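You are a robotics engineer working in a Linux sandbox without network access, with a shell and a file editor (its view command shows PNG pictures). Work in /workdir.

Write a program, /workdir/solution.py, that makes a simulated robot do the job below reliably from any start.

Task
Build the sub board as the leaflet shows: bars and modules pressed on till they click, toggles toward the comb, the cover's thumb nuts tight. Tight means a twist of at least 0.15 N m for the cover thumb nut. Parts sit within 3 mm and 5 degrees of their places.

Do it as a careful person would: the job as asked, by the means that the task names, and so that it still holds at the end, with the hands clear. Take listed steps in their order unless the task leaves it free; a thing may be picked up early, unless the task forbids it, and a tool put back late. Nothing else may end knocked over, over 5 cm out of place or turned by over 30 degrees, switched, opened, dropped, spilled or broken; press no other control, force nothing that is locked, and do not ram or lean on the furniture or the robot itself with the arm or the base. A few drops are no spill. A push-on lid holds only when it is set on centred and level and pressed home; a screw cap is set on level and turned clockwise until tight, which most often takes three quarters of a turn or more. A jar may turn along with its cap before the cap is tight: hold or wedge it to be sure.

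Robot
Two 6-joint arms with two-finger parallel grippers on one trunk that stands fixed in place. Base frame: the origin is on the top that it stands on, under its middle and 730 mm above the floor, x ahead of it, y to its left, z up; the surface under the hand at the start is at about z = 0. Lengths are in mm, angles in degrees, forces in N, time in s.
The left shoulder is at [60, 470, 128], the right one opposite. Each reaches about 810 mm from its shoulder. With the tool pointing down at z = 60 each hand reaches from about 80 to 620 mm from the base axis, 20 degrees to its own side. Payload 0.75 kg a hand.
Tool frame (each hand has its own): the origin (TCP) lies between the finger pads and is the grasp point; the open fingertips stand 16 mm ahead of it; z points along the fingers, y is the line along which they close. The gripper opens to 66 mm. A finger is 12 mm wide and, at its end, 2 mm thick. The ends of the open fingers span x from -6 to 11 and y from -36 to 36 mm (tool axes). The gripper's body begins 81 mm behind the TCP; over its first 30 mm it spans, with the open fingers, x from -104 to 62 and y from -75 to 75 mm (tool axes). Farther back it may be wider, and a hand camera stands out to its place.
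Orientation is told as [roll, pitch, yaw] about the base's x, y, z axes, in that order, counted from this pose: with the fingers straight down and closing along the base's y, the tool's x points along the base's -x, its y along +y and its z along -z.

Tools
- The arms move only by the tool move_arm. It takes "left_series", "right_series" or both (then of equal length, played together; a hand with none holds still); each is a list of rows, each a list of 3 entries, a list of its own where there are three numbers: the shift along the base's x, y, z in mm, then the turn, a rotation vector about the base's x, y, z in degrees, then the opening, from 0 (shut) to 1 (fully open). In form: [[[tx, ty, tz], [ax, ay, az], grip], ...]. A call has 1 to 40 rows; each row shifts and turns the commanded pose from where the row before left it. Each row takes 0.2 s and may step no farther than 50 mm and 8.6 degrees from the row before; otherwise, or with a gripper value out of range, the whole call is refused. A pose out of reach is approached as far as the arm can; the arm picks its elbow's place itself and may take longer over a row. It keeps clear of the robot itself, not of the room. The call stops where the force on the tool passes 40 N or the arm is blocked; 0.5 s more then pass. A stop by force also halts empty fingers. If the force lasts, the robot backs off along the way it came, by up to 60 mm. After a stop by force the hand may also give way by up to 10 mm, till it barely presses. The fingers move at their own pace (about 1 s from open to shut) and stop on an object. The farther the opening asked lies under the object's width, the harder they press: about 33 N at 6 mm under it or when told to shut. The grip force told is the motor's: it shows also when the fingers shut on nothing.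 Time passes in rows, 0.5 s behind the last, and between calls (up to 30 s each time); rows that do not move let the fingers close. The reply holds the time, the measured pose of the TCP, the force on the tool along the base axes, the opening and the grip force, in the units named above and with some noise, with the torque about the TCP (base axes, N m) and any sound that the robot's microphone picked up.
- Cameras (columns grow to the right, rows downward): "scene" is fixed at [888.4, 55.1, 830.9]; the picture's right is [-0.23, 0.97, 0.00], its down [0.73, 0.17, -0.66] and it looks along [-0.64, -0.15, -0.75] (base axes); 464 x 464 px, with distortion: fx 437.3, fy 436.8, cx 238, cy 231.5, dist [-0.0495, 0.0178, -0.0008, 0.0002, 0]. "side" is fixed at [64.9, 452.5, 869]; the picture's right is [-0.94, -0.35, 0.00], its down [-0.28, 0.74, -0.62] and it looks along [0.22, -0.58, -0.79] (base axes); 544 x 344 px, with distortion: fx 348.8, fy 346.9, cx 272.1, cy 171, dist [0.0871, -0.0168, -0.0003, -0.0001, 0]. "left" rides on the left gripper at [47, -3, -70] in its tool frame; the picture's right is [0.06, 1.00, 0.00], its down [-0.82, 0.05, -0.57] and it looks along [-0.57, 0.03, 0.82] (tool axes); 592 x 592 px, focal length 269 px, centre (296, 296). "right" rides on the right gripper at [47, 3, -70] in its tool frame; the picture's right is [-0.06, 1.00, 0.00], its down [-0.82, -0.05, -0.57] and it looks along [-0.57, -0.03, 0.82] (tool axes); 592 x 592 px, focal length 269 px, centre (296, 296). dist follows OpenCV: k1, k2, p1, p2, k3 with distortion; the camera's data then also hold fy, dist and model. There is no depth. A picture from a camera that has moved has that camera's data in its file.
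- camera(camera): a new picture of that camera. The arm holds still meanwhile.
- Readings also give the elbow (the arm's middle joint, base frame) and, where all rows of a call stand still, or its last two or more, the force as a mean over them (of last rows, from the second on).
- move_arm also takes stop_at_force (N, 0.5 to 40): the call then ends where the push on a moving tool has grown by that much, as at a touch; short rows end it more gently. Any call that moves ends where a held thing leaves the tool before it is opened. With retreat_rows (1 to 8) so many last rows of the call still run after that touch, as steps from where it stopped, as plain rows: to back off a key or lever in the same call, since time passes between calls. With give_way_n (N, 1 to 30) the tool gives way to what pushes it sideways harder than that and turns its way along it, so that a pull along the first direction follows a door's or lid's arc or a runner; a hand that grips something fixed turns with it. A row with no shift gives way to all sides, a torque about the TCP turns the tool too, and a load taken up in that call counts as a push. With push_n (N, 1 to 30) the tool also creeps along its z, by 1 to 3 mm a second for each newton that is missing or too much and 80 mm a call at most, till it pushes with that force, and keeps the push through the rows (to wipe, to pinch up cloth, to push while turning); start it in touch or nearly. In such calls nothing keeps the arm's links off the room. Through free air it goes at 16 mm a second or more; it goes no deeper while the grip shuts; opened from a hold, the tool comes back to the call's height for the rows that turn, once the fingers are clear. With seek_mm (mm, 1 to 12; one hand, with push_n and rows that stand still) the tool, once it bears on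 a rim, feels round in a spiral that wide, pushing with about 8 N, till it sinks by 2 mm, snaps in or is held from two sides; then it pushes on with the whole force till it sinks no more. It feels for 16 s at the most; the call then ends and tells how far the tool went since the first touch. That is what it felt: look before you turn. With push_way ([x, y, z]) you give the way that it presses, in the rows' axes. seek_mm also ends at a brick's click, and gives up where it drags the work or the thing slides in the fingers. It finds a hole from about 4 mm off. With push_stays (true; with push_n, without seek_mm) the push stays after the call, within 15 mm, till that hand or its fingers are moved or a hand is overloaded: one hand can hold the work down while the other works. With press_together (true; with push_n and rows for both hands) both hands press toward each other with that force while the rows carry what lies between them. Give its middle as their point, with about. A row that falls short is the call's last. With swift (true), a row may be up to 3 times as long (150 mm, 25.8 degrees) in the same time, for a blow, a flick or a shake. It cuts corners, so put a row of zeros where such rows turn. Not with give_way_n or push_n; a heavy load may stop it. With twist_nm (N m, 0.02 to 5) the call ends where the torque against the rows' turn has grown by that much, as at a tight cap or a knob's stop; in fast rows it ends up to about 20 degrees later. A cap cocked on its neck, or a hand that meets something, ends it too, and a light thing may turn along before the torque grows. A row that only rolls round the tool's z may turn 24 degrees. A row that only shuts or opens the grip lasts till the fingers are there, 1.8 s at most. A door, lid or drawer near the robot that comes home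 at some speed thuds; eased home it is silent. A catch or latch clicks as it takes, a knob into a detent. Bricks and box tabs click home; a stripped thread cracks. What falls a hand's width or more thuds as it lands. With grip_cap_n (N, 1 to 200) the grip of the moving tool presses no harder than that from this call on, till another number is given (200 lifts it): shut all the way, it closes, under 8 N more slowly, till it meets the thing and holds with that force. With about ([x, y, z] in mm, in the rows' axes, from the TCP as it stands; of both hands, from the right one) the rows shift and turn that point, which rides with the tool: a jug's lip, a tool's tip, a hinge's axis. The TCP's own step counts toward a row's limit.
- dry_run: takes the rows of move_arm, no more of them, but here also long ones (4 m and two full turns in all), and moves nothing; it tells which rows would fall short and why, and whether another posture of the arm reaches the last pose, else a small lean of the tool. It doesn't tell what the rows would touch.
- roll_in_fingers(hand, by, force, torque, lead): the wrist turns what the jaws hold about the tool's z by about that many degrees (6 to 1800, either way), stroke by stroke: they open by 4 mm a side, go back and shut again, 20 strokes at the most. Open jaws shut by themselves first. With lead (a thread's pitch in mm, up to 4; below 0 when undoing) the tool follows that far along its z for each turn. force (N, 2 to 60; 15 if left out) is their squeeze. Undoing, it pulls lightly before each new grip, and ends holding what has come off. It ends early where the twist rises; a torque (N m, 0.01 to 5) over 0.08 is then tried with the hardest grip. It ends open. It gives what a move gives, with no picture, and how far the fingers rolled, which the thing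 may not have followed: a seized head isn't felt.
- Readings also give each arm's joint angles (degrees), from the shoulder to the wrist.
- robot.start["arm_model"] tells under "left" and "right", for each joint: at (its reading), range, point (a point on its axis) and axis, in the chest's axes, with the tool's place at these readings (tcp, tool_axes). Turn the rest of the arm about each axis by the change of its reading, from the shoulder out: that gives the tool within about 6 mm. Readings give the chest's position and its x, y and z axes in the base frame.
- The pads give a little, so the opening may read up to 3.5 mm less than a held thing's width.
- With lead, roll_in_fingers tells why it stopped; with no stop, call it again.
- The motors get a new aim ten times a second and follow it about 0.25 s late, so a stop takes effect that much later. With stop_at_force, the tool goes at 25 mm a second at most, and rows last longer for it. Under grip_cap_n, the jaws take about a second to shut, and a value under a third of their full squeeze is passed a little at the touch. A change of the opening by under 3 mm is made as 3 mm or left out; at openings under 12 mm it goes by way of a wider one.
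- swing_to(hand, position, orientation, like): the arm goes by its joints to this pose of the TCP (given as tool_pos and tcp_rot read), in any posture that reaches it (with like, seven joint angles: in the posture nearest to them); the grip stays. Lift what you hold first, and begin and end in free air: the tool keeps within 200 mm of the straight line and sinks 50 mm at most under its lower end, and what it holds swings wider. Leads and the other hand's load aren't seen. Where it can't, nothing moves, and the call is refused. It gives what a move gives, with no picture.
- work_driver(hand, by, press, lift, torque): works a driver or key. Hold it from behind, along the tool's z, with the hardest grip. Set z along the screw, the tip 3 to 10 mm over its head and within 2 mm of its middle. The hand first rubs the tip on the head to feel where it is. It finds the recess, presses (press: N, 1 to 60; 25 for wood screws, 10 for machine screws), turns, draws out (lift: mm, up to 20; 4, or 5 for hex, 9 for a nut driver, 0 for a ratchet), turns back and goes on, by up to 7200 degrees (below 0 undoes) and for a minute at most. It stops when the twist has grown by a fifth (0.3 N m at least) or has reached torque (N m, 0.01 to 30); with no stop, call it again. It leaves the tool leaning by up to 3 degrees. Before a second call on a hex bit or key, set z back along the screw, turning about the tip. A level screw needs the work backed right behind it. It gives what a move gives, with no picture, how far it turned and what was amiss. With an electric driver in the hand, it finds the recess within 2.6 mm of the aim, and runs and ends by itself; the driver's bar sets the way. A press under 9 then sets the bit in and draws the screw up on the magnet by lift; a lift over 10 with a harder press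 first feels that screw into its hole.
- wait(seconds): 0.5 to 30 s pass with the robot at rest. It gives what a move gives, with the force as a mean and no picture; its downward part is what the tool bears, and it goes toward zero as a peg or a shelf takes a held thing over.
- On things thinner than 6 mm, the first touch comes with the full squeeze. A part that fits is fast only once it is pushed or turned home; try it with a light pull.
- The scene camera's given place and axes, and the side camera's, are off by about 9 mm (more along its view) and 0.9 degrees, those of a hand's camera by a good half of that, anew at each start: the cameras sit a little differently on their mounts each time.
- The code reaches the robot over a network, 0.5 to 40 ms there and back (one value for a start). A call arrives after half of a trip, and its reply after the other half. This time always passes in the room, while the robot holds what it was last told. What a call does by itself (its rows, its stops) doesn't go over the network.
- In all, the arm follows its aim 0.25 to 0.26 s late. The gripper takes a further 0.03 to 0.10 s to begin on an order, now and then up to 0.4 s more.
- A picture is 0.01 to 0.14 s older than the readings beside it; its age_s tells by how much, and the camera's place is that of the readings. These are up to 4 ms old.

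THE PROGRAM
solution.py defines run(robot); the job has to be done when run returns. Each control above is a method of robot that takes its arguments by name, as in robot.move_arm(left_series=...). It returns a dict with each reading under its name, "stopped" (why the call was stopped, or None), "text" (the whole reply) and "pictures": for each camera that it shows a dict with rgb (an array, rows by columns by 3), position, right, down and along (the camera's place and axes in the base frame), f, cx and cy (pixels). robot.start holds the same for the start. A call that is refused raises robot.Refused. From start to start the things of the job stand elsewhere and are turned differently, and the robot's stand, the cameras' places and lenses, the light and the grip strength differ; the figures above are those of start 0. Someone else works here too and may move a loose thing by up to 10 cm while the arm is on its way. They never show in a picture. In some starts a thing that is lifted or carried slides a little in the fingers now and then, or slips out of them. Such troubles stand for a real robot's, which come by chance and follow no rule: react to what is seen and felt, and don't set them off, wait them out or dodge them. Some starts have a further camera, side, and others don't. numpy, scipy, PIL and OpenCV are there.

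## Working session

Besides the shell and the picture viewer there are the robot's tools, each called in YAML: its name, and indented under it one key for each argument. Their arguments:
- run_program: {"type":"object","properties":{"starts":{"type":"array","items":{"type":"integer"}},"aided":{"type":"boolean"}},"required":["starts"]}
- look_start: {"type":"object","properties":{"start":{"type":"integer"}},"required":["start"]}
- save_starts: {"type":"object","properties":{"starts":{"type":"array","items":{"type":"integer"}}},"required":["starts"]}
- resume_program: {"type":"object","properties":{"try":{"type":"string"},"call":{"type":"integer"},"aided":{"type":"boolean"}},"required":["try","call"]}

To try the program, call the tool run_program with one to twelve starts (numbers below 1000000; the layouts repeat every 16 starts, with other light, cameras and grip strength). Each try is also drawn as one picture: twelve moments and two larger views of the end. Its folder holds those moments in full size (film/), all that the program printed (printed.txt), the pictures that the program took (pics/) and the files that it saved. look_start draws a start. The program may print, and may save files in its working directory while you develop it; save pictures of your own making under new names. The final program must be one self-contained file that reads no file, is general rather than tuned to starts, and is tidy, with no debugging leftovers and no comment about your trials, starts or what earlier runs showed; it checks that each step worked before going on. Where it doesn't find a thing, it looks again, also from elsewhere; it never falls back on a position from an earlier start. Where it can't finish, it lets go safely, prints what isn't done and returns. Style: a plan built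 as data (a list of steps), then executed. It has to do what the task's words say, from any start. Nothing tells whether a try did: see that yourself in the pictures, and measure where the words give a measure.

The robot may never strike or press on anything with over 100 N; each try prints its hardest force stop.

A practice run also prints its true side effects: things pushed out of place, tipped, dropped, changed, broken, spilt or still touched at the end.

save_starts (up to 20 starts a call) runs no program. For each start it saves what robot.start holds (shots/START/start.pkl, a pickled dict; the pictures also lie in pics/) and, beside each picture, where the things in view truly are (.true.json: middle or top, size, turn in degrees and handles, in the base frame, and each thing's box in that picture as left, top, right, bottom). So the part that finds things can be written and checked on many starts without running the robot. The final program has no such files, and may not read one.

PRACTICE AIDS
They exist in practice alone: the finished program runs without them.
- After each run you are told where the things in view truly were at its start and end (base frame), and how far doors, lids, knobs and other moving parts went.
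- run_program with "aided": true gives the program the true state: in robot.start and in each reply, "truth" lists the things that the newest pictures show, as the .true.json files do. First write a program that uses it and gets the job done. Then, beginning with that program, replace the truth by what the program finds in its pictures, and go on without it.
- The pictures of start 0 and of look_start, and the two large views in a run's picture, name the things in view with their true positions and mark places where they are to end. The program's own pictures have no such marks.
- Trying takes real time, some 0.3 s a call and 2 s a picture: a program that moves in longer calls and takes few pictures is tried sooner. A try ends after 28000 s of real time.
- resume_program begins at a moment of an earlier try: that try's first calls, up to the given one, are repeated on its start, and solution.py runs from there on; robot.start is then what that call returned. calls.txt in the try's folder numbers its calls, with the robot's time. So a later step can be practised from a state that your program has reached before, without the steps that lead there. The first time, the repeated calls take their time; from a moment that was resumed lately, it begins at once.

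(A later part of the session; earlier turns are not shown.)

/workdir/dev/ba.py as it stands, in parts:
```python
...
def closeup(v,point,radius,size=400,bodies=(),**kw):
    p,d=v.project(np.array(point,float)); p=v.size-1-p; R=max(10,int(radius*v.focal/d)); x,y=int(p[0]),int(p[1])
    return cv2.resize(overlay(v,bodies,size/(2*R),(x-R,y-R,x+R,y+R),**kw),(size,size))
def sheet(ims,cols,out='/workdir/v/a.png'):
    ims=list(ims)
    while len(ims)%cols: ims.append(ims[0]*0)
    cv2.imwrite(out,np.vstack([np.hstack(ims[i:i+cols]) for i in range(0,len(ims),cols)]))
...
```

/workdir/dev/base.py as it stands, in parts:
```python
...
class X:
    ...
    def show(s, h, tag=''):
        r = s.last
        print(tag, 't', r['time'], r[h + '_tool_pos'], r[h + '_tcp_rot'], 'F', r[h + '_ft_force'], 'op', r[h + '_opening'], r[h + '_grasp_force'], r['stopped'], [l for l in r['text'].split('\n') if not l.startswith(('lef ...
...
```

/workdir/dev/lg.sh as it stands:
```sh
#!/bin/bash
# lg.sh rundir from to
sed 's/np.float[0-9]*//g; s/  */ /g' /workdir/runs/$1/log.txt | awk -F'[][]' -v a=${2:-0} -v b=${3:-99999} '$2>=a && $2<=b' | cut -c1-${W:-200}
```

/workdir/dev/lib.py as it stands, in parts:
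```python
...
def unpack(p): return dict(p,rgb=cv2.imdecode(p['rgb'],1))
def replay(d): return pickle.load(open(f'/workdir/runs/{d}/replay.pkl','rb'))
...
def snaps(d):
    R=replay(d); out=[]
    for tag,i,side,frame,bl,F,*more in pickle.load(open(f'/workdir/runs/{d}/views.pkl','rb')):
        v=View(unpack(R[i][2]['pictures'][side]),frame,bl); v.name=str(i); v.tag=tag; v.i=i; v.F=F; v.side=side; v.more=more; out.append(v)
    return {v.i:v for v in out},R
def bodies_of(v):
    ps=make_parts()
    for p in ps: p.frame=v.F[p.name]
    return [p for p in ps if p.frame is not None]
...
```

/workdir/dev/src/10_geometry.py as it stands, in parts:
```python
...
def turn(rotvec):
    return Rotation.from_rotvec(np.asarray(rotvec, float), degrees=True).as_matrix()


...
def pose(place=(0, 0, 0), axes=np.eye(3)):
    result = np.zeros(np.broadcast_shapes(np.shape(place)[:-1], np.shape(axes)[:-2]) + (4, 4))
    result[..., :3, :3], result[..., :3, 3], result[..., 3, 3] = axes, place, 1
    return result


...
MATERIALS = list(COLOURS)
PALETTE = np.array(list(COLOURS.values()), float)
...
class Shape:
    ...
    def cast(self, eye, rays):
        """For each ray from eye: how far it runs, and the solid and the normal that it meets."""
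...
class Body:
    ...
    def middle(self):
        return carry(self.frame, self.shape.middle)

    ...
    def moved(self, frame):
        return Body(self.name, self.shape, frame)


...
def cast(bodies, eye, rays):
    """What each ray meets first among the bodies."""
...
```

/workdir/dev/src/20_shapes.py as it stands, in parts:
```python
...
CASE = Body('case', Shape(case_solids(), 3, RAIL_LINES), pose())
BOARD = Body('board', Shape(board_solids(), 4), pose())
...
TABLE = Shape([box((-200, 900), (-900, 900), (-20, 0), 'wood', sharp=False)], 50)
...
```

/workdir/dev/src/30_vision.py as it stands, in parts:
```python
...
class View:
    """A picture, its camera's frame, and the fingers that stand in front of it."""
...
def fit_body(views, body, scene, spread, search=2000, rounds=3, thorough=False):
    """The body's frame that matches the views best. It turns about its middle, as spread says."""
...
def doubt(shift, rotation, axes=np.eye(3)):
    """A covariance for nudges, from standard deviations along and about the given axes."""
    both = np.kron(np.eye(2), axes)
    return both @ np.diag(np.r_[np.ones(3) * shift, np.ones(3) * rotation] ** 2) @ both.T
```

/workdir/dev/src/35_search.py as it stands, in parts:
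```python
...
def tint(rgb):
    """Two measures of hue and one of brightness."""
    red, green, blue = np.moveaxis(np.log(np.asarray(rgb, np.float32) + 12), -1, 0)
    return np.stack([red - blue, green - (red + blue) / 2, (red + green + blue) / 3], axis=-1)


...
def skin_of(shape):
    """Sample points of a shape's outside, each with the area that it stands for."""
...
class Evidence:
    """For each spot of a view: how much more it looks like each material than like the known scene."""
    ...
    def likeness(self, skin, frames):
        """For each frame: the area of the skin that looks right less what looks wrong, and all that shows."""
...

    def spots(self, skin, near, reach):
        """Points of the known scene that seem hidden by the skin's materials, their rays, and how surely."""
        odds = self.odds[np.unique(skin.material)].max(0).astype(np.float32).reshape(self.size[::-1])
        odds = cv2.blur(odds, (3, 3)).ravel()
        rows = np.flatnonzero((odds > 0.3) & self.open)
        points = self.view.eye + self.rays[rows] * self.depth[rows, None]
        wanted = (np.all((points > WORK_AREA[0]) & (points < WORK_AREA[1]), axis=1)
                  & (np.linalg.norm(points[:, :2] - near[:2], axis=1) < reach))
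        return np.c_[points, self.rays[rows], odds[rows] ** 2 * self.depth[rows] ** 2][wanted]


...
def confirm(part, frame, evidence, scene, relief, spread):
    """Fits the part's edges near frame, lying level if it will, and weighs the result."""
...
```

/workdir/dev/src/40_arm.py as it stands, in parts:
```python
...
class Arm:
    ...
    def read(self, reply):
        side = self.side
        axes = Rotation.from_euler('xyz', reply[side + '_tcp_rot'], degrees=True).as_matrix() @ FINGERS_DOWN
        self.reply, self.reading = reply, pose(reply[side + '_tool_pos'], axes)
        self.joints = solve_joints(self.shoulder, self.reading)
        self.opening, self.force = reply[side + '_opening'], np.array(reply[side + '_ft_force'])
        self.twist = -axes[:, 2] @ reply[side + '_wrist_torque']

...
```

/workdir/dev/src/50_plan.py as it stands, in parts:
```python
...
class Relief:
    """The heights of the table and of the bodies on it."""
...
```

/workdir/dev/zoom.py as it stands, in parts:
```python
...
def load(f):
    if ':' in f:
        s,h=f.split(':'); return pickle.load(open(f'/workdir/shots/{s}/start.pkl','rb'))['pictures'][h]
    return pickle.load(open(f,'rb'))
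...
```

View /workdir/v/c.png

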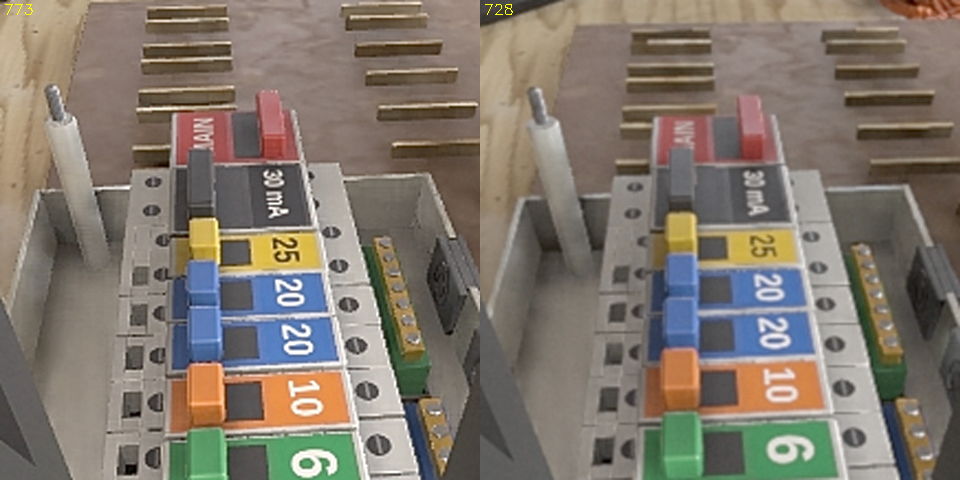

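```bash
cd /workdir/dev; cat lib.py | cut -c1-220; sed -n 84,99p src/10_geometry.py; sed -n 236,257p src/10_geometry.py
```

```text
import sys,glob,pickle,os,time
for _f in sorted(glob.glob('/workdir/dev/src/*.py')): exec(compile(open(_f).read(),_f,'exec'))
np.set_printoptions(precision=2,suppress=True,linewidth=220)
_s=open('/workdir/dev/ba.py').read(); exec(_s[_s.index('def overlay'):_s.index('class Par')])
def start(n): return pickle.load(open(f'/workdir/shots/{n}/start.pkl','rb'))
def unpack(p): return dict(p,rgb=cv2.imdecode(p['rgb'],1))
def replay(d): return pickle.load(open(f'/workdir/runs/{d}/replay.pkl','rb'))
def rundir(pat): return os.path.basename(sorted(glob.glob(f'/workdir/runs/{pat}'))[-1])
def survey(n):
    """views of layout n"""
    d=rundir(f'01[12]_start{112+n}'); R=replay(d); out,base,mounts,bases=pickle.load(open(f'/workdir/runs/{d}/views.pkl','rb')); vs=[]
    for side,i,frame,bl,loc,j in out:
        v=View(unpack(R[i][2]['pictures'][side]),frame,bl); v.side=side; v.name=f'{n}{side[0]}{len(vs)}'; v.located=loc; vs.append(v)
    return vs,bases,R
import re
def truth(n):
    txt=open('/workdir/truth_all.txt').read().split('== start ')[1:]; sh={2:-50,10:50,11:50,13:50}.get(n,0); out=[]
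    for l in [t for t in txt if int(t.split()[0])==n][0].splitlines()[1:]:
        m=re.match(r'\s*(.*?) (\[.*?\]) (\[.*?\]) (\S+) (\S+) (\[.*?\])',l)
        out.append((m[1],np.array(eval(m[2]),float)-[0,sh,0],float(m[4]),float(m[5])))
    return out
def versus(name,shape,frame,T):
    c=carry(frame,shape.middle); ts=[t for t in T if t[0] in name]; t=min(ts,key=lambda t:np.linalg.norm(t[1]-c))
    return c-t[1],t[3],angle(frame[:3,2],Z),t[2],np.degrees(np.arctan2(-frame[1,1],-frame[0,1]))
def snaps(d):
    R=replay(d); out=[]
    for tag,i,side,frame,bl,F,*more in pickle.load(open(f'/workdir/runs/{d}/views.pkl','rb')):
        v=View(unpack(R[i][2]['pictures'][side]),frame,bl); v.name=str(i); v.tag=tag; v.i=i; v.F=F; v.side=side; v.more=more; out.append(v)
    return {v.i:v for v in out},R
def bodies_of(v):
    ps=make_parts()
    for p in ps: p.frame=v.F[p.name]
    return [p for p in ps if p.frame is not None]
def track(d,side):
    R=replay(d); S=np.array([60,470 if side=='left' else -470,127.9])
    def rd(r): return pose(r[side+'_tool_pos'],Rotation.from_euler('xyz',r[side+'_tcp_rot'],degrees=True).as_matrix()@FINGERS_DOWN)
    cmd=rd(R[0][2]); out=[]
    for i,(name,kw,r) in enumerate(R):
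        if name!='move_arm' or side+'_series' not in kw: continue
        if r['stopped']: break
        path=[solve_joints(S,cmd)]
        for t,a,g in kw[side+'_series']: cmd=nudged(cmd,np.r_[t,a]); path.append(solve_joints(S,cmd))
        q=solve_joints(S,rd(r)); out.append((i,np.array(path),q,np.r_[r[side+'_ft_force'],r[side+'_wrist_torque']],r['time'],gravity_load(S,q)))
    return out
def dbg(*a): pass

# ----------------------------------------------------------------------------------------------
# Shapes made of boxes and upright rods
# ----------------------------------------------------------------------------------------------
COLOURS = {
    'wood': (161, 140, 112), 'board': (83, 66, 54), 'strip': (110, 91, 67), 'white': (231, 226, 219),
    'case': (186, 180, 170), 'grey': (96, 95, 95), 'black': (56, 54, 54), 'dark': (22, 21, 21),
    'steel': (128, 126, 125), 'brass': (111, 86, 43), 'copper': (125, 67, 38), 'red': (194, 65, 58),
    'yellow': (209, 170, 50), 'blue': (60, 88, 147), 'orange': (243, 126, 59), 'green': (62, 122, 71),
    'gloss': (57, 55, 53), 'paper': (192, 180, 164)}
MATERIALS = list(COLOURS)
PALETTE = np.array(list(COLOURS.values()), float)
PAINT = 0.04
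Solid = namedtuple('Solid', 'low high material round sharp')



Hits = namedtuple('Hits', 'depth body material normal')


def cast(bodies, eye, rays):
    """What each ray meets first among the bodies."""
    count = len(rays)
    hits = Hits(np.full(count, np.inf), np.full(count, -1), np.full(count, -1), np.zeros((count, 3)))
    for index, body in enumerate(bodies):
        start, way = carry(inverse(body.frame), eye), rays @ body.frame[:3, :3]
        with np.errstate(divide='ignore', invalid='ignore'):
            a, b = (body.shape.bounds[0] - start) / way, (body.shape.bounds[1] - start) / way
        enter, leave = np.minimum(a, b).max(1), np.maximum(a, b).min(1)
        rows = np.flatnonzero((enter <= leave) & (leave > 0) & (enter < hits.depth))
        if len(rows):
            depth, solid, normal = body.shape.cast(start, way[rows])
            first = depth < hits.depth[rows]
            rows = rows[first]
            hits.depth[rows], hits.body[rows] = depth[first], index
            hits.material[rows] = body.shape.material[solid[first]]
            hits.normal[rows] = normal[first] @ body.frame[:3, :3].T
    return hits
```

```bash
cd /workdir/dev; python3 - <<'E'
import re
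s=open('src/35_search.py').read()
s=s.replace('''    def spots(self, skin, near, reach):''','''    def contrast(self, first, second):
        """For each spot where two bodies would look different: how much more it looks like the first."""
        hits = [cast([body], self.view.eye, self.rays) for body in (first, second)]
        materials = np.array([np.where(hit.depth < self.depth, hit.material, self.material) for hit in hits])
        rows = np.flatnonzero((materials[0] != materials[1]) & self.open)
        density = self.density[materials[:, rows], rows] + 0.03 * self.density[:, rows].max(0) + 0.03
        return np.tanh(np.log(density[0] / density[1]) / 2)

    def spots(self, skin, near, reach):''')
open('src/35_search.py','w').write(s)
E
cat > y1.py <<'E'
# contrast test on recorded examine views
from lib import *
for d in sys.argv[1:]:
    V,R=snaps(d); keys=sorted(V); print('==',d)
    L=[l for l in open(f'/workdir/runs/{d}/log.txt')]
    for l in L:
        m=re.match(r'\[(\d+)\] examine (.*?) \[',l)
        if not m or not any(k in m[2] for k in os.environ.get('K','switch,breaker').split(',')): continue
        c=int(m[1]); ks=[k for k in keys if k<=c][-2:]; nxt=[k for k in keys if k>c]
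        views=[V[k] for k in ks if c-k<5]; bs=bodies_of(views[-1]); part=[b for b in bs if b.name==m[2]][0]
        scene=[CASE,BOARD,Body('table',TABLE,pose())]+[b for b in bs if b is not part]; relief=Relief(scene)
        ev=[Evidence(v,scene) for v in views]
        a=confirm(part,part.frame,ev,scene,relief,doubt(2.5,5))
        out=[]
        for T in ([pose(axes=turn(180*Z))] if 'bar' not in m[2] else [pose(9*Y),pose(-9*Y)]):
            b=confirm(part,a.frame@T,ev,scene,relief,doubt(1,2))
            cs=[e.contrast(part.moved(a.frame),part.moved(b.frame)) for e in ev]
            cs0=[e.contrast(part.moved(a.frame),part.moved(a.frame@T)) for e in ev]
            out.append('B %.2f/%.2f '%(b.fill,b.fit.score)+' '.join('%d:%.2f'%(len(x),x.mean() if len(x) else 0) for x in cs)+' | '+' '.join('%d:%.2f'%(len(x),x.mean() if len(x) else 0) for x in cs0))
        print(c,m[2][:14],'up' if a.frame[2,2]>.9 else 'lying','A %.2f/%.2f'%(a.fill,a.fit.score),*out,flush=True)
E
(python3 y1.py 020_start3 020_start10 > o1.txt &  python3 y1.py 020_start5 020_start0 > o2.txt; wait); cat o1.txt o2.txt
```

```text
== 020_start3
316 main switch lying A 0.75/0.73 B 0.76/0.78 69:-0.75 236:-0.65 | 68:-0.74 228:-0.67
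334 main switch up A 0.29/0.71 B 0.62/0.81 375:-0.73 558:-0.81 | 367:-0.73 545:-0.82
367 earth leakage  up A 0.53/0.83 B 0.63/0.75 75:0.39 177:0.47 | 68:0.47 172:0.50
385 earth leakage  up A 0.61/0.76 B 0.69/0.68 73:0.33 136:0.46 | 67:0.39 124:0.48
422 twenty five am up A 0.52/0.80 B 0.39/0.67 220:0.64 455:0.67 | 217:0.65 444:0.69
440 twenty five am up A 0.59/0.81 B 0.42/0.68 216:0.58 306:0.61 | 210:0.60 297:0.63
513 second twenty  up A 0.54/0.81 B 0.45/0.68 225:0.63 464:0.69 | 217:0.64 455:0.70
531 second twenty  up A 0.52/0.76 B 0.44/0.63 207:0.63 326:0.58 | 198:0.63 313:0.61
564 first twenty a up A 0.47/0.82 B 0.46/0.69 215:0.62 446:0.67 | 211:0.63 434:0.70
584 first twenty a up A 0.59/0.82 B 0.50/0.70 197:0.57 337:0.61 | 193:0.58 326:0.64
617 ten amp breake up A 0.40/0.82 B 0.28/0.68 222:0.64 449:0.69 | 217:0.66 435:0.71
637 ten amp breake up A 0.55/0.81 B 0.35/0.69 211:0.65 332:0.65 | 206:0.66 329:0.65
668 six amp breake up A 0.42/0.81 B 0.41/0.67 218:0.58 454:0.62 | 215:0.60 448:0.63
686 six amp breake up A 0.33/0.78 B 0.39/0.63 206:0.64 327:0.57 | 205:0.63 325:0.57
== 020_start10
358 main switch up A 0.63/0.83 B 0.24/0.71 418:0.73 685:0.82 | 417:0.73 672:0.84
389 earth leakage  lying A 0.58/0.78 B 0.57/0.74 59:0.65 266:0.12 | 58:0.66 260:0.13
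408 earth leakage  up A 0.58/0.82 B 0.70/0.72 69:0.46 150:0.49 | 65:0.49 143:0.53
445 twenty five am up A 0.61/0.83 B 0.35/0.67 200:0.62 386:0.67 | 198:0.62 374:0.67bash:  7801 Killed                     python3 y1.py 020_start5 020_start0 > o2.txt
```

```bash
cd /workdir/dev; python3 - <<'E'
s=open('lib.py').read()
a=s.index('def snaps(d):'); b=s.index('def bodies_of')
s=s[:a]+'''class LazyViews:
    def __init__(s,R,rows): s.R=R; s.rows={r[1]:r for r in rows}
    def __iter__(s): return iter(s.rows)
    def __contains__(s,i): return i in s.rows
    def __getitem__(s,i):
        tag,i,side,frame,bl,F,*more=s.rows[i]
        v=View(unpack(s.R[i][2]['pictures'][side]),frame,bl); v.name=str(i); v.tag=tag; v.i=i; v.F=F; v.side=side; v.more=more; return v
    def values(s): return (s[i] for i in s.rows)
    def items(s): return ((i,s[i]) for i in s.rows)
def snaps(d):
    R=replay(d); return LazyViews(R,pickle.load(open(f'/workdir/runs/{d}/views.pkl','rb'))),R
'''+s[b:]
open('lib.py','w').write(s)
E
(K=switch,leak python3 y1.py 020_start5 020_start0 > o1.txt &  K="h bar,l bar" python3 y1.py 020_start0 020_start3 020_start10 > o2.txt; wait); cat o1.txt; cut -c1-150 o2.txt
```

```text
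== 020_start5
298 main switch lying A 0.65/0.74 B 0.66/0.78 151:-0.72 121:-0.83 | 149:-0.73 112:-0.91
315 main switch lying A 0.57/0.71 B 0.60/0.76 84:-0.73 254:-0.44 | 57:-0.91 219:-0.58
333 main switch up A 0.27/0.66 B 0.54/0.75 374:-0.67 632:-0.79 | 364:-0.66 602:-0.82
370 earth leakage  up A 0.54/0.84 B 0.65/0.76 71:0.35 161:0.48 | 66:0.42 152:0.52
388 earth leakage  up A 0.58/0.74 B 0.61/0.65 73:0.35 148:0.42 | 66:0.42 137:0.46
== 020_start0
1008 main switch lying A 0.84/0.73 B 0.81/0.69 56:0.83 311:0.55 | 53:0.86 302:0.56
1026 main switch lying A 0.54/0.77 B 0.49/0.70 139:0.82 1029:0.69 | 131:0.86 1031:0.70
1043 main switch up A 0.52/0.79 B 0.26/0.67 352:0.68 659:0.77 | 349:0.70 650:0.78
1079 earth leakage  up A 0.62/0.76 B 0.61/0.68 77:0.22 157:0.45 | 64:0.41 150:0.49
1098 earth leakage  up A 0.53/0.73 B 0.66/0.66 70:0.32 187:0.39 | 63:0.44 155:0.41
== 020_start0
116 earth bar lying A 0.90/0.62 B 0.69/0.49 381:0.74 1194:0.71 | 429:0.80 1352:0.76 B 0.82/0.50 412:0.84 542:0.82 | 433:0.87 535:0.85
134 earth bar lying A 0.91/0.62 B 0.89/0.63 8:0.45 58:0.30 | 419:0.84 1124:0.83 B 0.76/0.45 400:0.75 1531:0.87 | 441:0.76 1689:0.91
152 earth bar lying A 0.80/0.52 B 0.79/0.51 18:0.01 29:0.38 | 107:0.72 214:0.84 B 0.79/0.51 18:0.01 26:0.42 | 142:0.85 287:0.63
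172 earth bar up A 0.37/0.58 B 0.19/0.48 322:0.71 458:0.76 | 304:0.72 446:0.77 B 0.04/0.48 312:0.53 505:0.72 | 302:0.54 495:0.76
203 neutral bar lying A 0.92/0.66 B 0.67/0.51 468:0.85 656:0.42 | 415:0.88 559:0.37 B 0.78/0.49 462:0.77 469:0.78 | 453:0.79 440:0.82
225 neutral bar lying A 0.79/0.57 B 0.72/0.34 57:0.35 251:0.43 | 161:0.69 303:0.63 B 0.79/0.43 32:0.26 131:0.64 | 118:0.82 210:0.88
245 neutral bar up A 0.19/0.54 B 0.03/0.45 296:0.42 589:0.60 | 287:0.42 578:0.61 B 0.24/0.62 294:-0.45 503:-0.66 | 289:-0.43 487:-0.67
362 neutral bar up A 0.18/0.52 B -0.01/0.45 326:0.46 567:0.52 | 277:0.44 526:0.55 B 0.15/0.64 270:-0.41 459:-0.63 | 269:-0.42 462:-0.64
478 neutral bar up A 0.22/0.52 B -0.01/0.43 349:0.42 565:0.51 | 283:0.42 508:0.56 B 0.22/0.62 279:-0.38 443:-0.66 | 277:-0.38 447:-0.64
608 neutral bar up A 0.17/0.50 B 0.11/0.43 282:0.40 527:0.55 | 281:0.40 524:0.55 B 0.25/0.62 282:-0.41 454:-0.65 | 275:-0.40 453:-0.64
727 neutral bar up A 0.19/0.50 B 0.05/0.43 334:0.42 558:0.52 | 278:0.42 514:0.55 B 0.29/0.61 275:-0.39 462:-0.66 | 274:-0.38 462:-0.63
851 neutral bar up A 0.18/0.50 B 0.03/0.43 364:0.44 569:0.50 | 288:0.41 505:0.55 B 0.28/0.62 281:-0.42 455:-0.66 | 283:-0.41 454:-0.65
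974 neutral bar up A 0.22/0.62 B 0.16/0.51 289:0.38 496:0.54 | 283:0.38 504:0.55 B -0.05/0.51 283:0.51 466:0.74 | 275:0.54 457:0.75
== 020_start3
158 earth bar lying A 0.90/0.76 B 0.64/0.55 448:0.83 507:0.88 | 449:0.84 509:0.89 B 0.74/0.55 377:0.83 503:0.88 | 416:0.87 568:0.90
176 earth bar lying A 0.88/0.65 B 0.81/0.52 220:0.71 408:0.59 | 416:0.87 809:0.80 B 0.72/0.41 533:0.80 1406:0.90 | 448:0.81 1129:0.91
194 earth bar lying A 0.76/0.58 B 0.76/0.58 1:0.87 1:-0.94 | 110:0.69 151:0.85 B 0.76/0.58 1:0.87 3:0.48 | 142:0.81 208:0.45
212 earth bar up A 0.40/0.65 B 0.21/0.50 418:0.36 481:0.51 | 305:0.64 391:0.68 B 0.07/0.53 387:0.19 512:0.50 | 297:0.44 414:0.71
245 neutral bar lying A -0.44/0.23 B -0.34/0.28 312:-0.33 336:-0.19 | 303:-0.35 327:-0.16 B -0.46/0.19 306:0.36 330:0.15 | 291:0.35 321:0.17
269 neutral bar up A 0.32/0.64 B 0.27/0.50 283:0.69 403:0.72 | 279:0.70 396:0.72 B 0.05/0.51 277:0.68 470:0.81 | 258:0.69 431:0.82
278 neutral bar up A 0.29/0.60 B 0.21/0.49 290:0.68 341:0.65 | 274:0.72 316:0.72 B -0.04/0.48 297:0.79 301:0.69 | 290:0.79 289:0.71
287 neutral bar up A 0.26/0.59 B 0.08/0.48 345:0.68 306:0.70 | 336:0.71 296:0.73 B 0.04/0.47 331:0.60 297:0.72 | 311:0.63 281:0.76
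== 020_start10
139 earth bar up A 0.34/0.57 B 0.27/0.48 309:0.63 513:0.70 | 290:0.67 452:0.82 B 0.06/0.47 276:0.64 539:0.80 | 274:0.64 521:0.81
152 earth bar up A -0.92/0.09 B -0.87/0.12 416:-0.16 744:-0.23 | 287:-0.22 494:-0.41 B -0.96/0.06 335:0.23 615:0.36 | 305:0.26 526:0.43
176 earth bar up A 0.33/0.58 B 0.17/0.47 320:0.67 556:0.78 | 318:0.67 549:0.79 B 0.14/0.47 298:0.62 484:0.79 | 295:0.62 476:0.79
205 neutral bar lying A 0.89/0.78 B 0.71/0.59 502:0.84 550:0.58 | 442:0.86 477:0.61 B 0.71/0.49 530:0.82 1335:0.88 | 480:0.85 1217:0.90
223 neutral bar lying A 0.91/0.64 B 0.61/0.45 435:0.89 1990:0.89 | 413:0.90 1909:0.90 B 0.90/0.65 8:-0.47 56:-0.55 | 395:0.78 1272:0.74
241 neutral bar lying A 0.28/0.62 B 0.26/0.51 71:-0.31 573:0.12 | 63:-0.22 477:0.11 B 0.23/0.55 50:0.53 384:0.36 | 50:0.54 317:0.47
249 neutral bar lying A 0.19/0.57 B -0.01/0.52 130:0.85 489:0.34 | 65:0.87 306:0.53 B 0.21/0.50 61:0.22 574:0.13 | 75:-0.03 435:0.15
257 neutral bar lying A 0.21/0.54 B -0.03/0.53 106:0.81 435:0.31 | 71:0.82 305:0.52 B 0.16/0.50 80:-0.09 618:0.11 | 77:-0.10 455:0.12
265 neutral bar lying A 0.25/0.57 B -0.01/0.54 112:0.85 452:0.43 | 60:0.87 333:0.54 B 0.18/0.54 57:0.21 512:0.16 | 82:-0.14 415:0.15
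273 neutral bar lying A 0.22/0.55 B 0.06/0.55 100:0.81 371:0.41 | 68:0.87 320:0.57 B 0.14/0.51 60:0.00 590:0.11 | 79:-0.07 439:0.10
281 neutral bar lying A 0.22/0.56 B -0.04/0.53 123:0.80 472:0.39 | 67:0.83 340:0.51 B 0.15/0.54 66:0.24 541:0.19 | 77:-0.13 425:0.21
289 neutral bar lying A 0.24/0.54 B 0.25/0.49 63:0.52 430:0.42 | 67:0.88 296:0.47 B 0.18/0.49 66:-0.02 600:0.15 | 79:-0.02 427:0.19
297 neutral bar lying A 0.24/0.57 B 0.04/0.51 96:0.82 411:0.37 | 69:0.88 277:0.50 B 0.09/0.51 66:0.05 589:0.21 | 82:-0.13 428:0.23
305 neutral bar lying A 0.73/0.53 B 0.59/0.40 185:0.65 189:0.65 | 123:0.85 238:0.90 B 0.67/0.52 112:0.25 87:0.56 | 176:0.39 325:0.44
325 neutral bar up A 0.41/0.58 B 0.28/0.52 314:0.66 475:0.71 | 278:0.70 456:0.73 B 0.13/0.53 314:0.59 505:0.71 | 283:0.64 509:0.72
```

```bash
cd /workdir/dev; cat > y2.py <<'E'
# last-view scores on recorded examine views
from lib import *
for d in sys.argv[1:]:
    V,R=snaps(d); keys=sorted(V); print('==',d); n=0
    for l in open(f'/workdir/runs/{d}/log.txt'):
        m=re.match(r'\[(\d+)\] examine (.*?) \[',l)
        if not m: continue
        n+=1
        if n>45 or 'amp' in m[2]: continue
        c=int(m[1]); ks=[k for k in keys if k<=c][-2:]
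        views=[V[k] for k in ks if c-k<5]; bs=bodies_of(views[-1]); part=[b for b in bs if b.name==m[2]][0]
        scene=[CASE,BOARD,Body('table',TABLE,pose())]+[b for b in bs if b is not part]; relief=Relief(scene)
        ev=[Evidence(v,scene) for v in views]
        a=confirm(part,part.frame,ev,scene,relief,doubt(2.5,5))
        out=[]
        for v,e in zip(views,ev):
            f=fit_body([v],part.moved(a.frame),scene,doubt(.3,.3),0,1)[1]; r,ar=e.likeness(skin_of(part.shape),a.frame[None])
            out.append('s%.2f n%d c%.2f'%(f.score,f.support,r[0]/(ar[0]+1e-9)))
        if a.worth<.85 or 'c-' in out[-1] or float(out[-1][1:5])<.5: print(c,m[2][:14],'up' if a.frame[2,2]>.9 else 'ly','%.2f/%.2f'%(a.fill,a.fit.score),' | '.join(out),flush=True)
E
(python3 y2.py 020_start5 020_start0 > o1.txt &  python3 y2.py 020_start3 020_start10 > o2.txt; wait); cat o1.txt o2.txt
```

```text
== 020_start5
178 earth bar up 0.35/0.55 s0.55 n222 c0.37 | s0.58 n193 c0.32
262 neutral bar up 0.36/0.57 s0.58 n223 c0.40 | s0.56 n195 c0.32
333 main switch up 0.27/0.66 s0.75 n231 c0.32 | s0.65 n254 c0.21
763 comb busbar up 0.12/0.32 s0.35 n102 c0.28 | s0.25 n116 c-0.02
1915 comb busbar up -0.99/0.05 s0.02 n111 c-1.00 | s0.08 n192 c-0.99
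== 020_start0
172 earth bar up 0.37/0.58 s0.56 n228 c0.35 | s0.61 n194 c0.41
245 neutral bar up 0.19/0.54 s0.50 n220 c0.27 | s0.62 n183 c0.10
362 neutral bar up 0.18/0.52 s0.46 n219 c0.15 | s0.61 n223 c0.21
478 neutral bar up 0.22/0.52 s0.45 n221 c0.24 | s0.61 n223 c0.20
608 neutral bar up 0.17/0.50 s0.45 n223 c0.23 | s0.58 n223 c0.11
727 neutral bar up 0.19/0.50 s0.45 n220 c0.26 | s0.58 n223 c0.12
851 neutral bar up 0.18/0.50 s0.44 n223 c0.19 | s0.58 n223 c0.18
974 neutral bar up 0.22/0.62 s0.55 n222 c0.16 | s0.73 n223 c0.29
1492 sub board cove up 0.46/0.46 s0.87 n242 c0.85 | s0.24 n302 c-0.28
1778 cover thumb nu ly 0.46/0.61 s0.60 n37 c0.52 | s0.66 n58 c0.39
== 020_start3
212 earth bar up 0.40/0.65 s0.63 n219 c0.42 | s0.70 n166 c0.37
245 neutral bar ly -0.44/0.23 s0.23 n86 c-0.29 | s0.23 n97 c-0.63
269 neutral bar up 0.32/0.64 s0.61 n150 c0.28 | s0.66 n171 c0.35
278 neutral bar up 0.29/0.60 s0.67 n149 c0.29 | s0.59 n216 c0.29
287 neutral bar up 0.26/0.59 s0.66 n220 c0.22 | s0.54 n211 c0.31
1061 cover thumb nu up 0.46/0.55 s0.58 n41 c0.45 | s0.56 n44 c0.48
== 020_start10
139 earth bar up 0.34/0.57 s0.57 n209 c0.25 | s0.59 n223 c0.45
152 earth bar up -0.92/0.09 s0.06 n220 c-0.90 | s0.12 n174 c-0.94
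176 earth bar up 0.33/0.58 s0.62 n215 c0.29 | s0.57 n223 c0.38
241 neutral bar ly 0.28/0.62 s0.75 n41 c0.86 | s0.59 n178 c-0.23
249 neutral bar ly 0.19/0.57 s0.63 n49 c0.80 | s0.60 n175 c-0.33
257 neutral bar ly 0.21/0.54 s0.56 n57 c0.79 | s0.62 n206 c-0.28
265 neutral bar ly 0.25/0.57 s0.61 n50 c0.80 | s0.64 n175 c-0.22
273 neutral bar ly 0.22/0.55 s0.55 n65 c0.77 | s0.63 n176 c-0.26
281 neutral bar ly 0.22/0.56 s0.62 n54 c0.79 | s0.62 n175 c-0.28
289 neutral bar ly 0.24/0.54 s0.66 n50 c0.79 | s0.60 n203 c-0.23
297 neutral bar ly 0.24/0.57 s0.54 n57 c0.78 | s0.62 n178 c-0.24
325 neutral bar up 0.41/0.58 s0.56 n215 c0.43 | s0.64 n224 c0.39
```

```bash
cd /workdir/dev; cat > y3.py <<'E'
# per-material tints on well-known parts
from lib import *
import collections
acc=collections.defaultdict(list)
for d,cs in [('020_start5',[178,262]),('020_start0',[116,172,974,1463,1528]),('020_start3',[158,212,269,287,1061]),('020_start10',[139,205,241,325])]:
    V,R=snaps(d); keys=sorted(V)
    for l in open(f'/workdir/runs/{d}/log.txt'):
        m=re.match(r'\[(\d+)\] examine (.*?) \[',l)
        if not m or int(m[1]) not in cs: continue
        c=int(m[1]); ks=[k for k in keys if k<=c][-2:]
        views=[V[k] for k in ks if c-k<5]; bs=bodies_of(views[-1]); part=[b for b in bs if b.name==m[2]][0]
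        scene=[CASE,BOARD,Body('table',TABLE,pose())]+[b for b in bs if b is not part]; relief=Relief(scene)
        ev=[Evidence(v,scene) for v in views]
        a=confirm(part,part.frame,ev,scene,relief,doubt(2.5,5))
        for v,e in zip(views,ev):
            h=cast([part.moved(a.frame)],v.eye,e.rays); t=tint(cv2.resize(v.rgb,tuple(e.size),interpolation=cv2.INTER_AREA)).reshape(-1,3)
            s=''
            for mat in np.unique(h.material[h.material>=0]):
                for nm,sel in (('T',h.normal[:,2]>.7),('S',h.normal[:,2]<.3)):
                    mk=((h.material==mat)&sel&(h.depth<e.depth)&e.open).reshape(e.size[::-1]).astype(np.uint8); rows=np.flatnonzero(mk)
                    if len(rows)>12: s+=' %s%s %s o%.2f'%(MATERIALS[mat],nm,np.round(np.median(t[rows],0)-tint(PALETTE[mat]),2),e.odds[mat,rows].mean())
            print(d[9:],c,re.sub(r' +',' ',s))
print({n:np.round(tint(PALETTE[i]),2).tolist() for i,n in enumerate(MATERIALS)})
E
python3 y3.py | cut -c1-230
```

```text
5 178  steelT [ 0.08 -0. -0.32] o0.35 brassT [ 0.03 0.01 -0.16] o0.62 brassS [ 0. 0.15 -0.61] o0.77 greenT [ 0.17 -0.06 -0.85] o0.30 greenS [ 0.31 -0.22 -0.35] o0.03
5 178  steelT [ 0.01 -0.01 -0.38] o0.45 brassT [-0. -0. -0.18] o0.56 brassS [-0.17 0.03 -0.15] o0.75 greenT [ 0.13 -0.14 -0.51] o0.29 greenS [ 0.29 -0.3 0.01] o-0.16
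5 262  steelT [ 0.07 -0. -0.33] o0.42 brassT [-0.05 -0.04 -0.15] o0.39 brassS [-0.58 -0.2 -0.48] o-0.83 blueT [ 0.21 -0.03 -0.79] o0.63 blueS [ 0.51 -0.04 -0.34] o0.70
5 262  steelT [ 0.02 -0.01 -0.3 ] o0.41 brassT [ 0.01 -0.01 -0.08] o0.45 brassS [-0.36 -0.15 0.07] o-0.47 blueT [ 0.28 -0.02 -0.43] o0.46 blueS [ 0.62 -0. 0.1 ] o-0.07
0 116  steelS [ 0.27 0.06 -0.47] o-0.97 brassT [ 0.15 0.08 -0.26] o0.94 greenT [-0.06 0.02 -0.17] o0.95 greenS [ 0.13 -0.11 -0.47] o0.63
0 116  steelS [ 0.46 0.1 -0.85] o-1.00 brassT [ 0.22 0.1 -0.54] o0.89 brassS [-0.14 -0.09 -0.91] o0.42 greenT [-0.08 0.04 -0.32] o0.99 greenS [ 0.33 -0.34 -0.71] o-0.46
0 172  steelT [ 0.03 0.01 -0.26] o0.27 brassT [-0.02 0.03 -0.06] o0.72 brassS [-0.14 0.15 -0.46] o0.68 greenT [ 0.06 -0.06 -0.76] o0.40 greenS [ 0.26 -0.22 -0.17] o0.21
0 172  steelT [-0.06 -0. -0.4 ] o0.35 brassT [-0.02 0.01 -0.19] o0.68 brassS [-0.22 0.06 -0.04] o0.71 greenT [ 0.04 -0.12 -0.41] o0.37 greenS [ 0.18 -0.2 0.03] o0.41
0 974  steelT [ 0. 0.01 -0.18] o0.23 brassT [-0.12 -0.03 0. ] o0.44 brassS [-0.85 -0.23 -0.17] o-1.00 blueT [ 0.09 -0. -0.44] o0.67 blueS [ 0.74 0.02 -0.04] o-0.75
0 974  steelT [-0.05 0. -0.39] o0.35 brassT [-0.02 -0. -0.16] o0.48 blueT [ 0.02 0. -0.44] o0.61 blueS [ 0.31 -0.03 0.2 ] o0.84
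0 1463  greyT [-0.03 0.01 0.12] o0.71 greyS [ 0.02 -0. -0.18] o0.63
0 1463  greyT [-0.04 0.01 0.01] o0.76 greyS [-0.01 0. -0.43] o0.74 copperS [-0.15 -0.02 -0.77] o0.54
0 1528  glossT [-0.08 -0. -0.04] o0.79 glossS [ 0.02 -0.02 0.16] o0.20
0 1528  glossT [-0.12 -0.01 0.02] o0.69 glossS [0.15 0.01 0.03] o-0.51
3 158  steelS [ 0.26 0.02 -0.64] o-0.90 brassT [ 0.29 0.08 -0.5 ] o0.90 greenT [ 0.03 0.03 -0.32] o0.95 greenS [ 0.23 -0.11 -0.41] o0.67
3 158  steelS [ 0.35 0.04 -0.75] o-0.74 brassT [ 0.28 0.07 -0.43] o0.94 greenT [ 0.02 0.05 -0.3 ] o0.98 greenS [ 0.25 -0.13 -0.34] o0.71
3 212  steelT [ 0.09 -0. -0.34] o0.31 brassT [ 0.05 0.02 -0.13] o0.68 brassS [-0.02 0.17 -0.68] o0.55 greenT [ 0.14 -0.05 -0.89] o0.49 greenS [ 0.35 -0.28 -0.36] o-0.31
3 212  steelT [ 0.05 -0.01 -0.45] o0.37 brassT [ 0.08 0.01 -0.26] o0.62 brassS [-0.22 -0. -0.13] o0.46 greenT [ 0.11 -0.08 -0.64] o0.38 greenS [ 0.32 -0.31 -0.16] o-0.35
3 269  steelT [ 0.17 0.01 -0.45] o-0.15 brassT [ 0.03 -0.02 -0.17] o0.64 brassS [-0.66 -0.23 -0.44] o-0.98 blueT [ 0.3 -0.01 -0.55] o0.56 blueS [ 0.33 -0.05 -0.62] o0.91
3 269  steelT [ 0.13 -0. -0.52] o-0.05 brassT [ 0.12 -0.01 -0.28] o0.70 brassS [-0.29 -0.14 -0.32] o-0.25 blueT [ 0.13 -0. -0.61] o0.67 blueS [ 0.31 -0.04 -0.46] o0.86
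3 287  steelT [ 0.19 0.01 -0.4 ] o-0.66 brassT [ 0.03 -0.03 -0.07] o0.61 brassS [-0.42 -0.14 -0.56] o-0.16 blueT [ 0.19 -0. -0.52] o0.53 blueS [ 0.43 -0.05 -0.63] o0.79
3 287  steelT [ 0.12 -0. -0.5 ] o0.02 brassT [ 0. -0.02 -0.24] o0.61 blueT [ 0.29 -0.01 -0.65] o0.51 blueS [ 0.4 -0.05 -0.48] o0.83
3 1061  glossT [ 0.02 -0.02 -0.3 ] o0.50 glossS [0.13 0. 0.13] o0.34
3 1061  glossT [-0.02 -0.02 -0.16] o0.53 glossS [ 0.22 0.01 -0.17] o-0.18
10 139  steelT [ 0.13 0. -0.59] o-0.20 brassT [ 0.03 0.01 -0.28] o0.84 brassS [-0.06 0.21 -0.68] o0.35 greenT [ 0.11 -0.08 -0.64] o0.25 greenS [ 0.27 -0.17 -0.65] o0.06
10 139  steelT [ 0.11 -0. -0.8 ] o0.25 brassT [ 0.11 0.03 -0.51] o0.87 greenT [ 0.11 -0.07 -0.77] o0.51 greenS [ 0.21 -0.2 -0.35] o0.53
10 205  brassT [ 0.2 0.04 -0.44] o0.70 brassS [ 0.02 -0.03 -0.54] o0.99 blueT [ 0.04 0. -0.48] o0.99 blueS [ 0.79 0.02 -0.74] o-0.37
10 205  steelS [ 0.05 -0.01 -0.5 ] o0.55 brassT [ 0.19 0.04 -0.45] o0.77 brassS [ 0.17 0.04 -0.46] o0.62 blueT [ 0.01 0.01 -0.44] o0.98 blueS [ 0.25 -0.02 -0.38] o0.99
10 241  brassT [ 0.17 0.03 -0.59] o0.38 blueT [-0.18 -0. -0.29] o0.94
10 241  steelS [ 0.28 0.03 -0.64] o-1.00 brassS [ 0.37 0.07 -0.31] o0.38 blueS [ 0.59 0.02 -1.06] o-0.36
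10 325  steelT [ 0.06 -0. -0.43] o0.21 brassT [-0.02 -0.03 -0.24] o0.51 brassS [-0.34 -0.14 -0.43] o-0.54 blueT [ 0.17 -0.03 -0.73] o0.67 blueS [ 0.46 -0.04 -0.31] o0.71
10 325  steelT [-0.03 -0.01 -0.42] o0.60 brassT [ 0.01 -0.01 -0.28] o0.55 brassS [-0.1 -0.09 -0.33] o0.12 blueT [ 0.2 -0.02 -0.51] o0.57 blueS [ 0.61 0. -0.33] o-0.03
{'wood': [0.33000001311302185, 0.03999999910593033, 5.0], 'board': [0.36000001430511475, -0.019999999552965164, 4.369999885559082], 'strip': [0.4300000071525574, 0.05000000074505806, 4.599999904632568], 'white': [0.050000000745058
```

```bash
cd /workdir/dev; for r in 020_start0 020_start3 020_start5; do W=190 ./lg.sh $r | grep "comb busbar" | grep -v "LEG\|seek\|MISHAP" | head -7; done; python3 - <<'E'
import re,collections,numpy as np
S=collections.defaultdict(list)
for d in ['020_start0','020_start3','020_start5','020_start10']:
    for l in open(f'/workdir/runs/{d}/log.txt'):
        m=re.match(r'\[\d+\] in hand (.*?) (\d\.\d\d) (\d\.\d\d)',l)
        if m: S[re.sub(r'first |second | \d$','',m[1])].append((float(m[2]),float(m[3])))
for k,v in S.items():
    v=np.array(v); print(k,len(v),np.percentile(v.max(1),[0,10,50,100]).round(2),'loose wins',((v[:,1]>v[:,0]+.04)&(v[:,1]>.4)).sum())
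E
W=200 ./lg.sh 020_start10 445 475
```

```text
[1463] examine comb busbar [((0.74), (0.82))] [0.73] [-0.44 -0.76 -2.34 -0.21 0.89 -0.01]
[1469] in hand comb busbar 0.73 0.79 [-0.28 -0.03 -0.05 0.06 -0.1 -0.19] [-0.56 -0.04 -0.21 0.11 -1.11 -0.26]
[1471] in hand comb busbar 0.55 0.68 [-0.2 0.01 0.02 0.02 0.03 0.04] [ 0.28 -0.01 1.05 0.48 3.28 -0.35]
[1473] in hand comb busbar 0.56 0.61 [-0.02 0.03 0.4 0.04 0.04 -0.05] [-0.05 0. 1.52 0.61 1.2 -0.38]
[1481] in hand comb busbar 0.50 0.56 [-0.24 -0. -0.14 -0.01 -0.02 0.01] [-1.04 -0.03 -0.12 -0.13 -1.82 0.27]
[1488] RESULT comb busbar 0.45 [-1.3 0.15 1.98 0.48 -1.18 -0.66] [([244.0, -111.0, 73.0], -91.0, 4)]
[1488] CHECKPOINT comb busbar
[779] examine comb busbar [((0.76), (0.83))] [0.75] [-0.14 0.02 -1.89 0.1 1.6 -0.12]
[785] in hand comb busbar 0.71 0.78 [-0.6 0.06 -0.22 -0.06 -0.11 0.06] [-0.9 0.08 -0.29 -0.16 -1.29 0. ]
[787] in hand comb busbar 0.63 0.62 [-0.06 -0.02 0.13 0.02 0. -0.03] [-0.24 0.02 0.47 -0.1 -0.06 -0.1 ]
[789] in hand comb busbar 0.49 0.59 [-0.18 -0.09 0.05 -0.02 -0.03 0.03] [-0.3 -0.11 1.26 -0.04 2.37 -0.07]
[796] in hand comb busbar 0.52 0.57 [ 0.1 0.05 0.15 0.01 0.03 -0.09] [ 3.71 0.13 7.19 -0.15 9.94 -0.24]
[803] RESULT comb busbar 0.45 [-0.36 -0.19 0.74 -0.82 -0.38 -0.25] [([243.0, -110.0, 73.0], -90.0, 2)]
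[803] CHECKPOINT comb busbar
[734] examine comb busbar [((0.84), (0.79))] [0.81] [-0.78 0.06 -1.09 0.43 1.91 0.15]
[740] in hand comb busbar 0.69 0.74 [-0.78 -0.01 -0.43 -0.02 -0.07 0.22] [-0.95 -0.03 -0.61 0.1 -0.95 0.33]
[742] in hand comb busbar 0.56 0.58 [-0.27 -0.09 0.33 0.03 0.04 -0.11] [-0.36 -0.1 0.82 -0.02 0.99 -0.17]
[744] in hand comb busbar 0.34 0.35 [-0.49 -0.06 -0.01 -0.08 0.06 0.05] [ 2.48 -0.25 8.55 -0.24 12.4 0.25]
[752] in hand comb busbar 0.44 0.52 [-0.47 0.02 0.25 -0.05 0.08 0.1 ] [ 0.02 -0.1 2.28 0.01 3.16 -0.18]
[759] RESULT comb busbar 0.36 [-0.68 0.69 1.02 0.41 0.44 0.18] [([244.0, -110.0, 73.0], -90.0, 1)]
[763] examine comb busbar [((0.15), (0.32))] [0.01] [-4.96 -0.34 -1.09 -0.07 13.36 -0.21]
cable entry 52 [0.51 0.62 0.7  0.84] loose wins 11
earth bar 32 [0.48 0.55 0.64 0.73] loose wins 9
neutral bar 120 [0.47 0.52 0.58 0.77] loose wins 53
main switch 26 [0.49 0.5  0.66 0.75] loose wins 4
earth leakage breaker 24 [0.64 0.65 0.68 0.75] loose wins 2
twenty five amp breaker 31 [0.17 0.21 0.7  0.76] loose wins 2
twenty amp breaker 36 [0.63 0.66 0.7  0.74] loose wins 4
ten amp breaker 18 [0.63 0.64 0.68 0.73] loose wins 0
six amp breaker 18 [0.64 0.66 0.69 0.72] loose wins 1
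blank module 18 [0.65 0.67 0.72 0.85] loose wins 4
comb busbar 12 [0.35 0.52 0.6  0.79] loose wins 9
sub board cover 8 [0.51 0.52 0.56 0.66] loose wins 3
cover thumb nut 27 [0.62 0.7  0.76 0.85] loose wins 2
[445] examine twenty five amp breaker [((0.6), (0.83))] [0.61] [ 0.21 -0.16 -0.21 -0.3 -0.03 0.07]
[448] descent [-0.59 -0.4 0.5 -0.1 -0.02 -0.06] [ 0.7 -1. 3.4]
[449] grip 44.20 45 [-0.49 -0.81 1.11 -0.1 -0.02 0.04] [-0.1 0.4 -0.6 -0. 0. -0.1]
[451] in hand twenty five amp breaker 0.73 0.73 [ 0.32 -0.07 0.01 0.14 0.23 0.09] [ 0.4 -0.14 0.09 0.23 0.33 0.15]
[453] in hand twenty five amp breaker 0.66 0.66 [ 0.24 -0.06 0. 0.14 0.15 0.06] [ 0.34 -0.18 0.07 0.29 0.26 0.13]
[457] in hand twenty five amp breaker 0.15 0.26 [-0.77 -0.04 0.1 0. -0.29 -0.04] [-1.27 -0.14 -3.56 0.34 1.19 0.06]
[458] SAID ['stopped in row 4 (left hand): the force on the tool passed its limit at 40 N (the readings are from after the stop); the commanded pose is now the measured one']
[459] SAID ['stopped in row 15 (left hand): the force on the tool passed its limit at 40 N (the readings are from after the stop); the commanded pose is now the measured one']
[460] SAID ['stopped in row 15 (left hand): the force on the tool passed its limit at 40 N (the readings are from after the stop); the commanded pose is now the measured one']
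[461] SAID ['stopped in row 15 (left hand): the force on the tool passed its limit at 40 N (the readings are from after the stop); the commanded pose is now the measured one']
[462] SAID ['stopped in row 15 (left hand): the force on the tool passed its limit at 40 N (the readings are from after the stop); the commanded pose is now the measured one']
[464] SAID ['stopped in row 11 (left hand): the force on the tool passed its limit at 40 N (the readings are from after the stop); the commanded pose is now the measured one']
[464] lined up 6 [ 9.26 26.43 -51.23 6.86 2.15 1.37]
[465] SAID ['stopped in row 19 (left hand): the force on the tool passed its limit at 40 N (the readings are from after the stop); the commanded pose is now the measured one']
[468] in hand twenty five amp breaker 0.16 0.27 [-0.83 -0.12 -0.3 0.06 0.06 -0.03] [-1.2 0.03 -2.56 0.14 2.51 -0.2 ]
[469] SAID ['stopped in row 9 (left hand): the force on the tool passed its limit at 40 N (the readings are from after the stop); the commanded pose is now the measured one']
[470] SAID ['stopped in row 16 (left hand): the force on the tool passed its limit at 40 N (the readings are from after the stop); the commanded pose is now the measured one']
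[472] SAID ['stopped in row 16 (left hand): the force on the tool passed its limit at 40 N (the readings are from after the stop); the commanded pose is now the measured one']
[473] SAID ['stopped in row 15 (left hand): the force on the tool passed its limit at 40 N (the readings are from after the stop); the commanded pose is now the measured one']
[474] SAID ['stopped in row 16 (left hand): the force on the tool passed its limit at 40 N (the readings are from after the stop); the commanded pose is now the measured one']
[475] lined up 6 [ 15.49 24.26 -52.92 7.49 2.02 2.8 ]
```

```bash
cd /workdir/dev; python3 - <<'E'
from lib import *
ims=[]
for d,cs in (('020_start3',[785,789,796]),('020_start5',[742,744,752])):
    V,R=snaps(d)
    for c in cs:
        v=V[c]; bs=bodies_of(v); show=[b for b in bs if 'comb' in b.name]
        ims.append(closeup(v,show[0].middle(),42,460,show,scene=bs+[CASE,BOARD],r=.6))
sheet(ims,3)
E
echo done
```

```text
done
```

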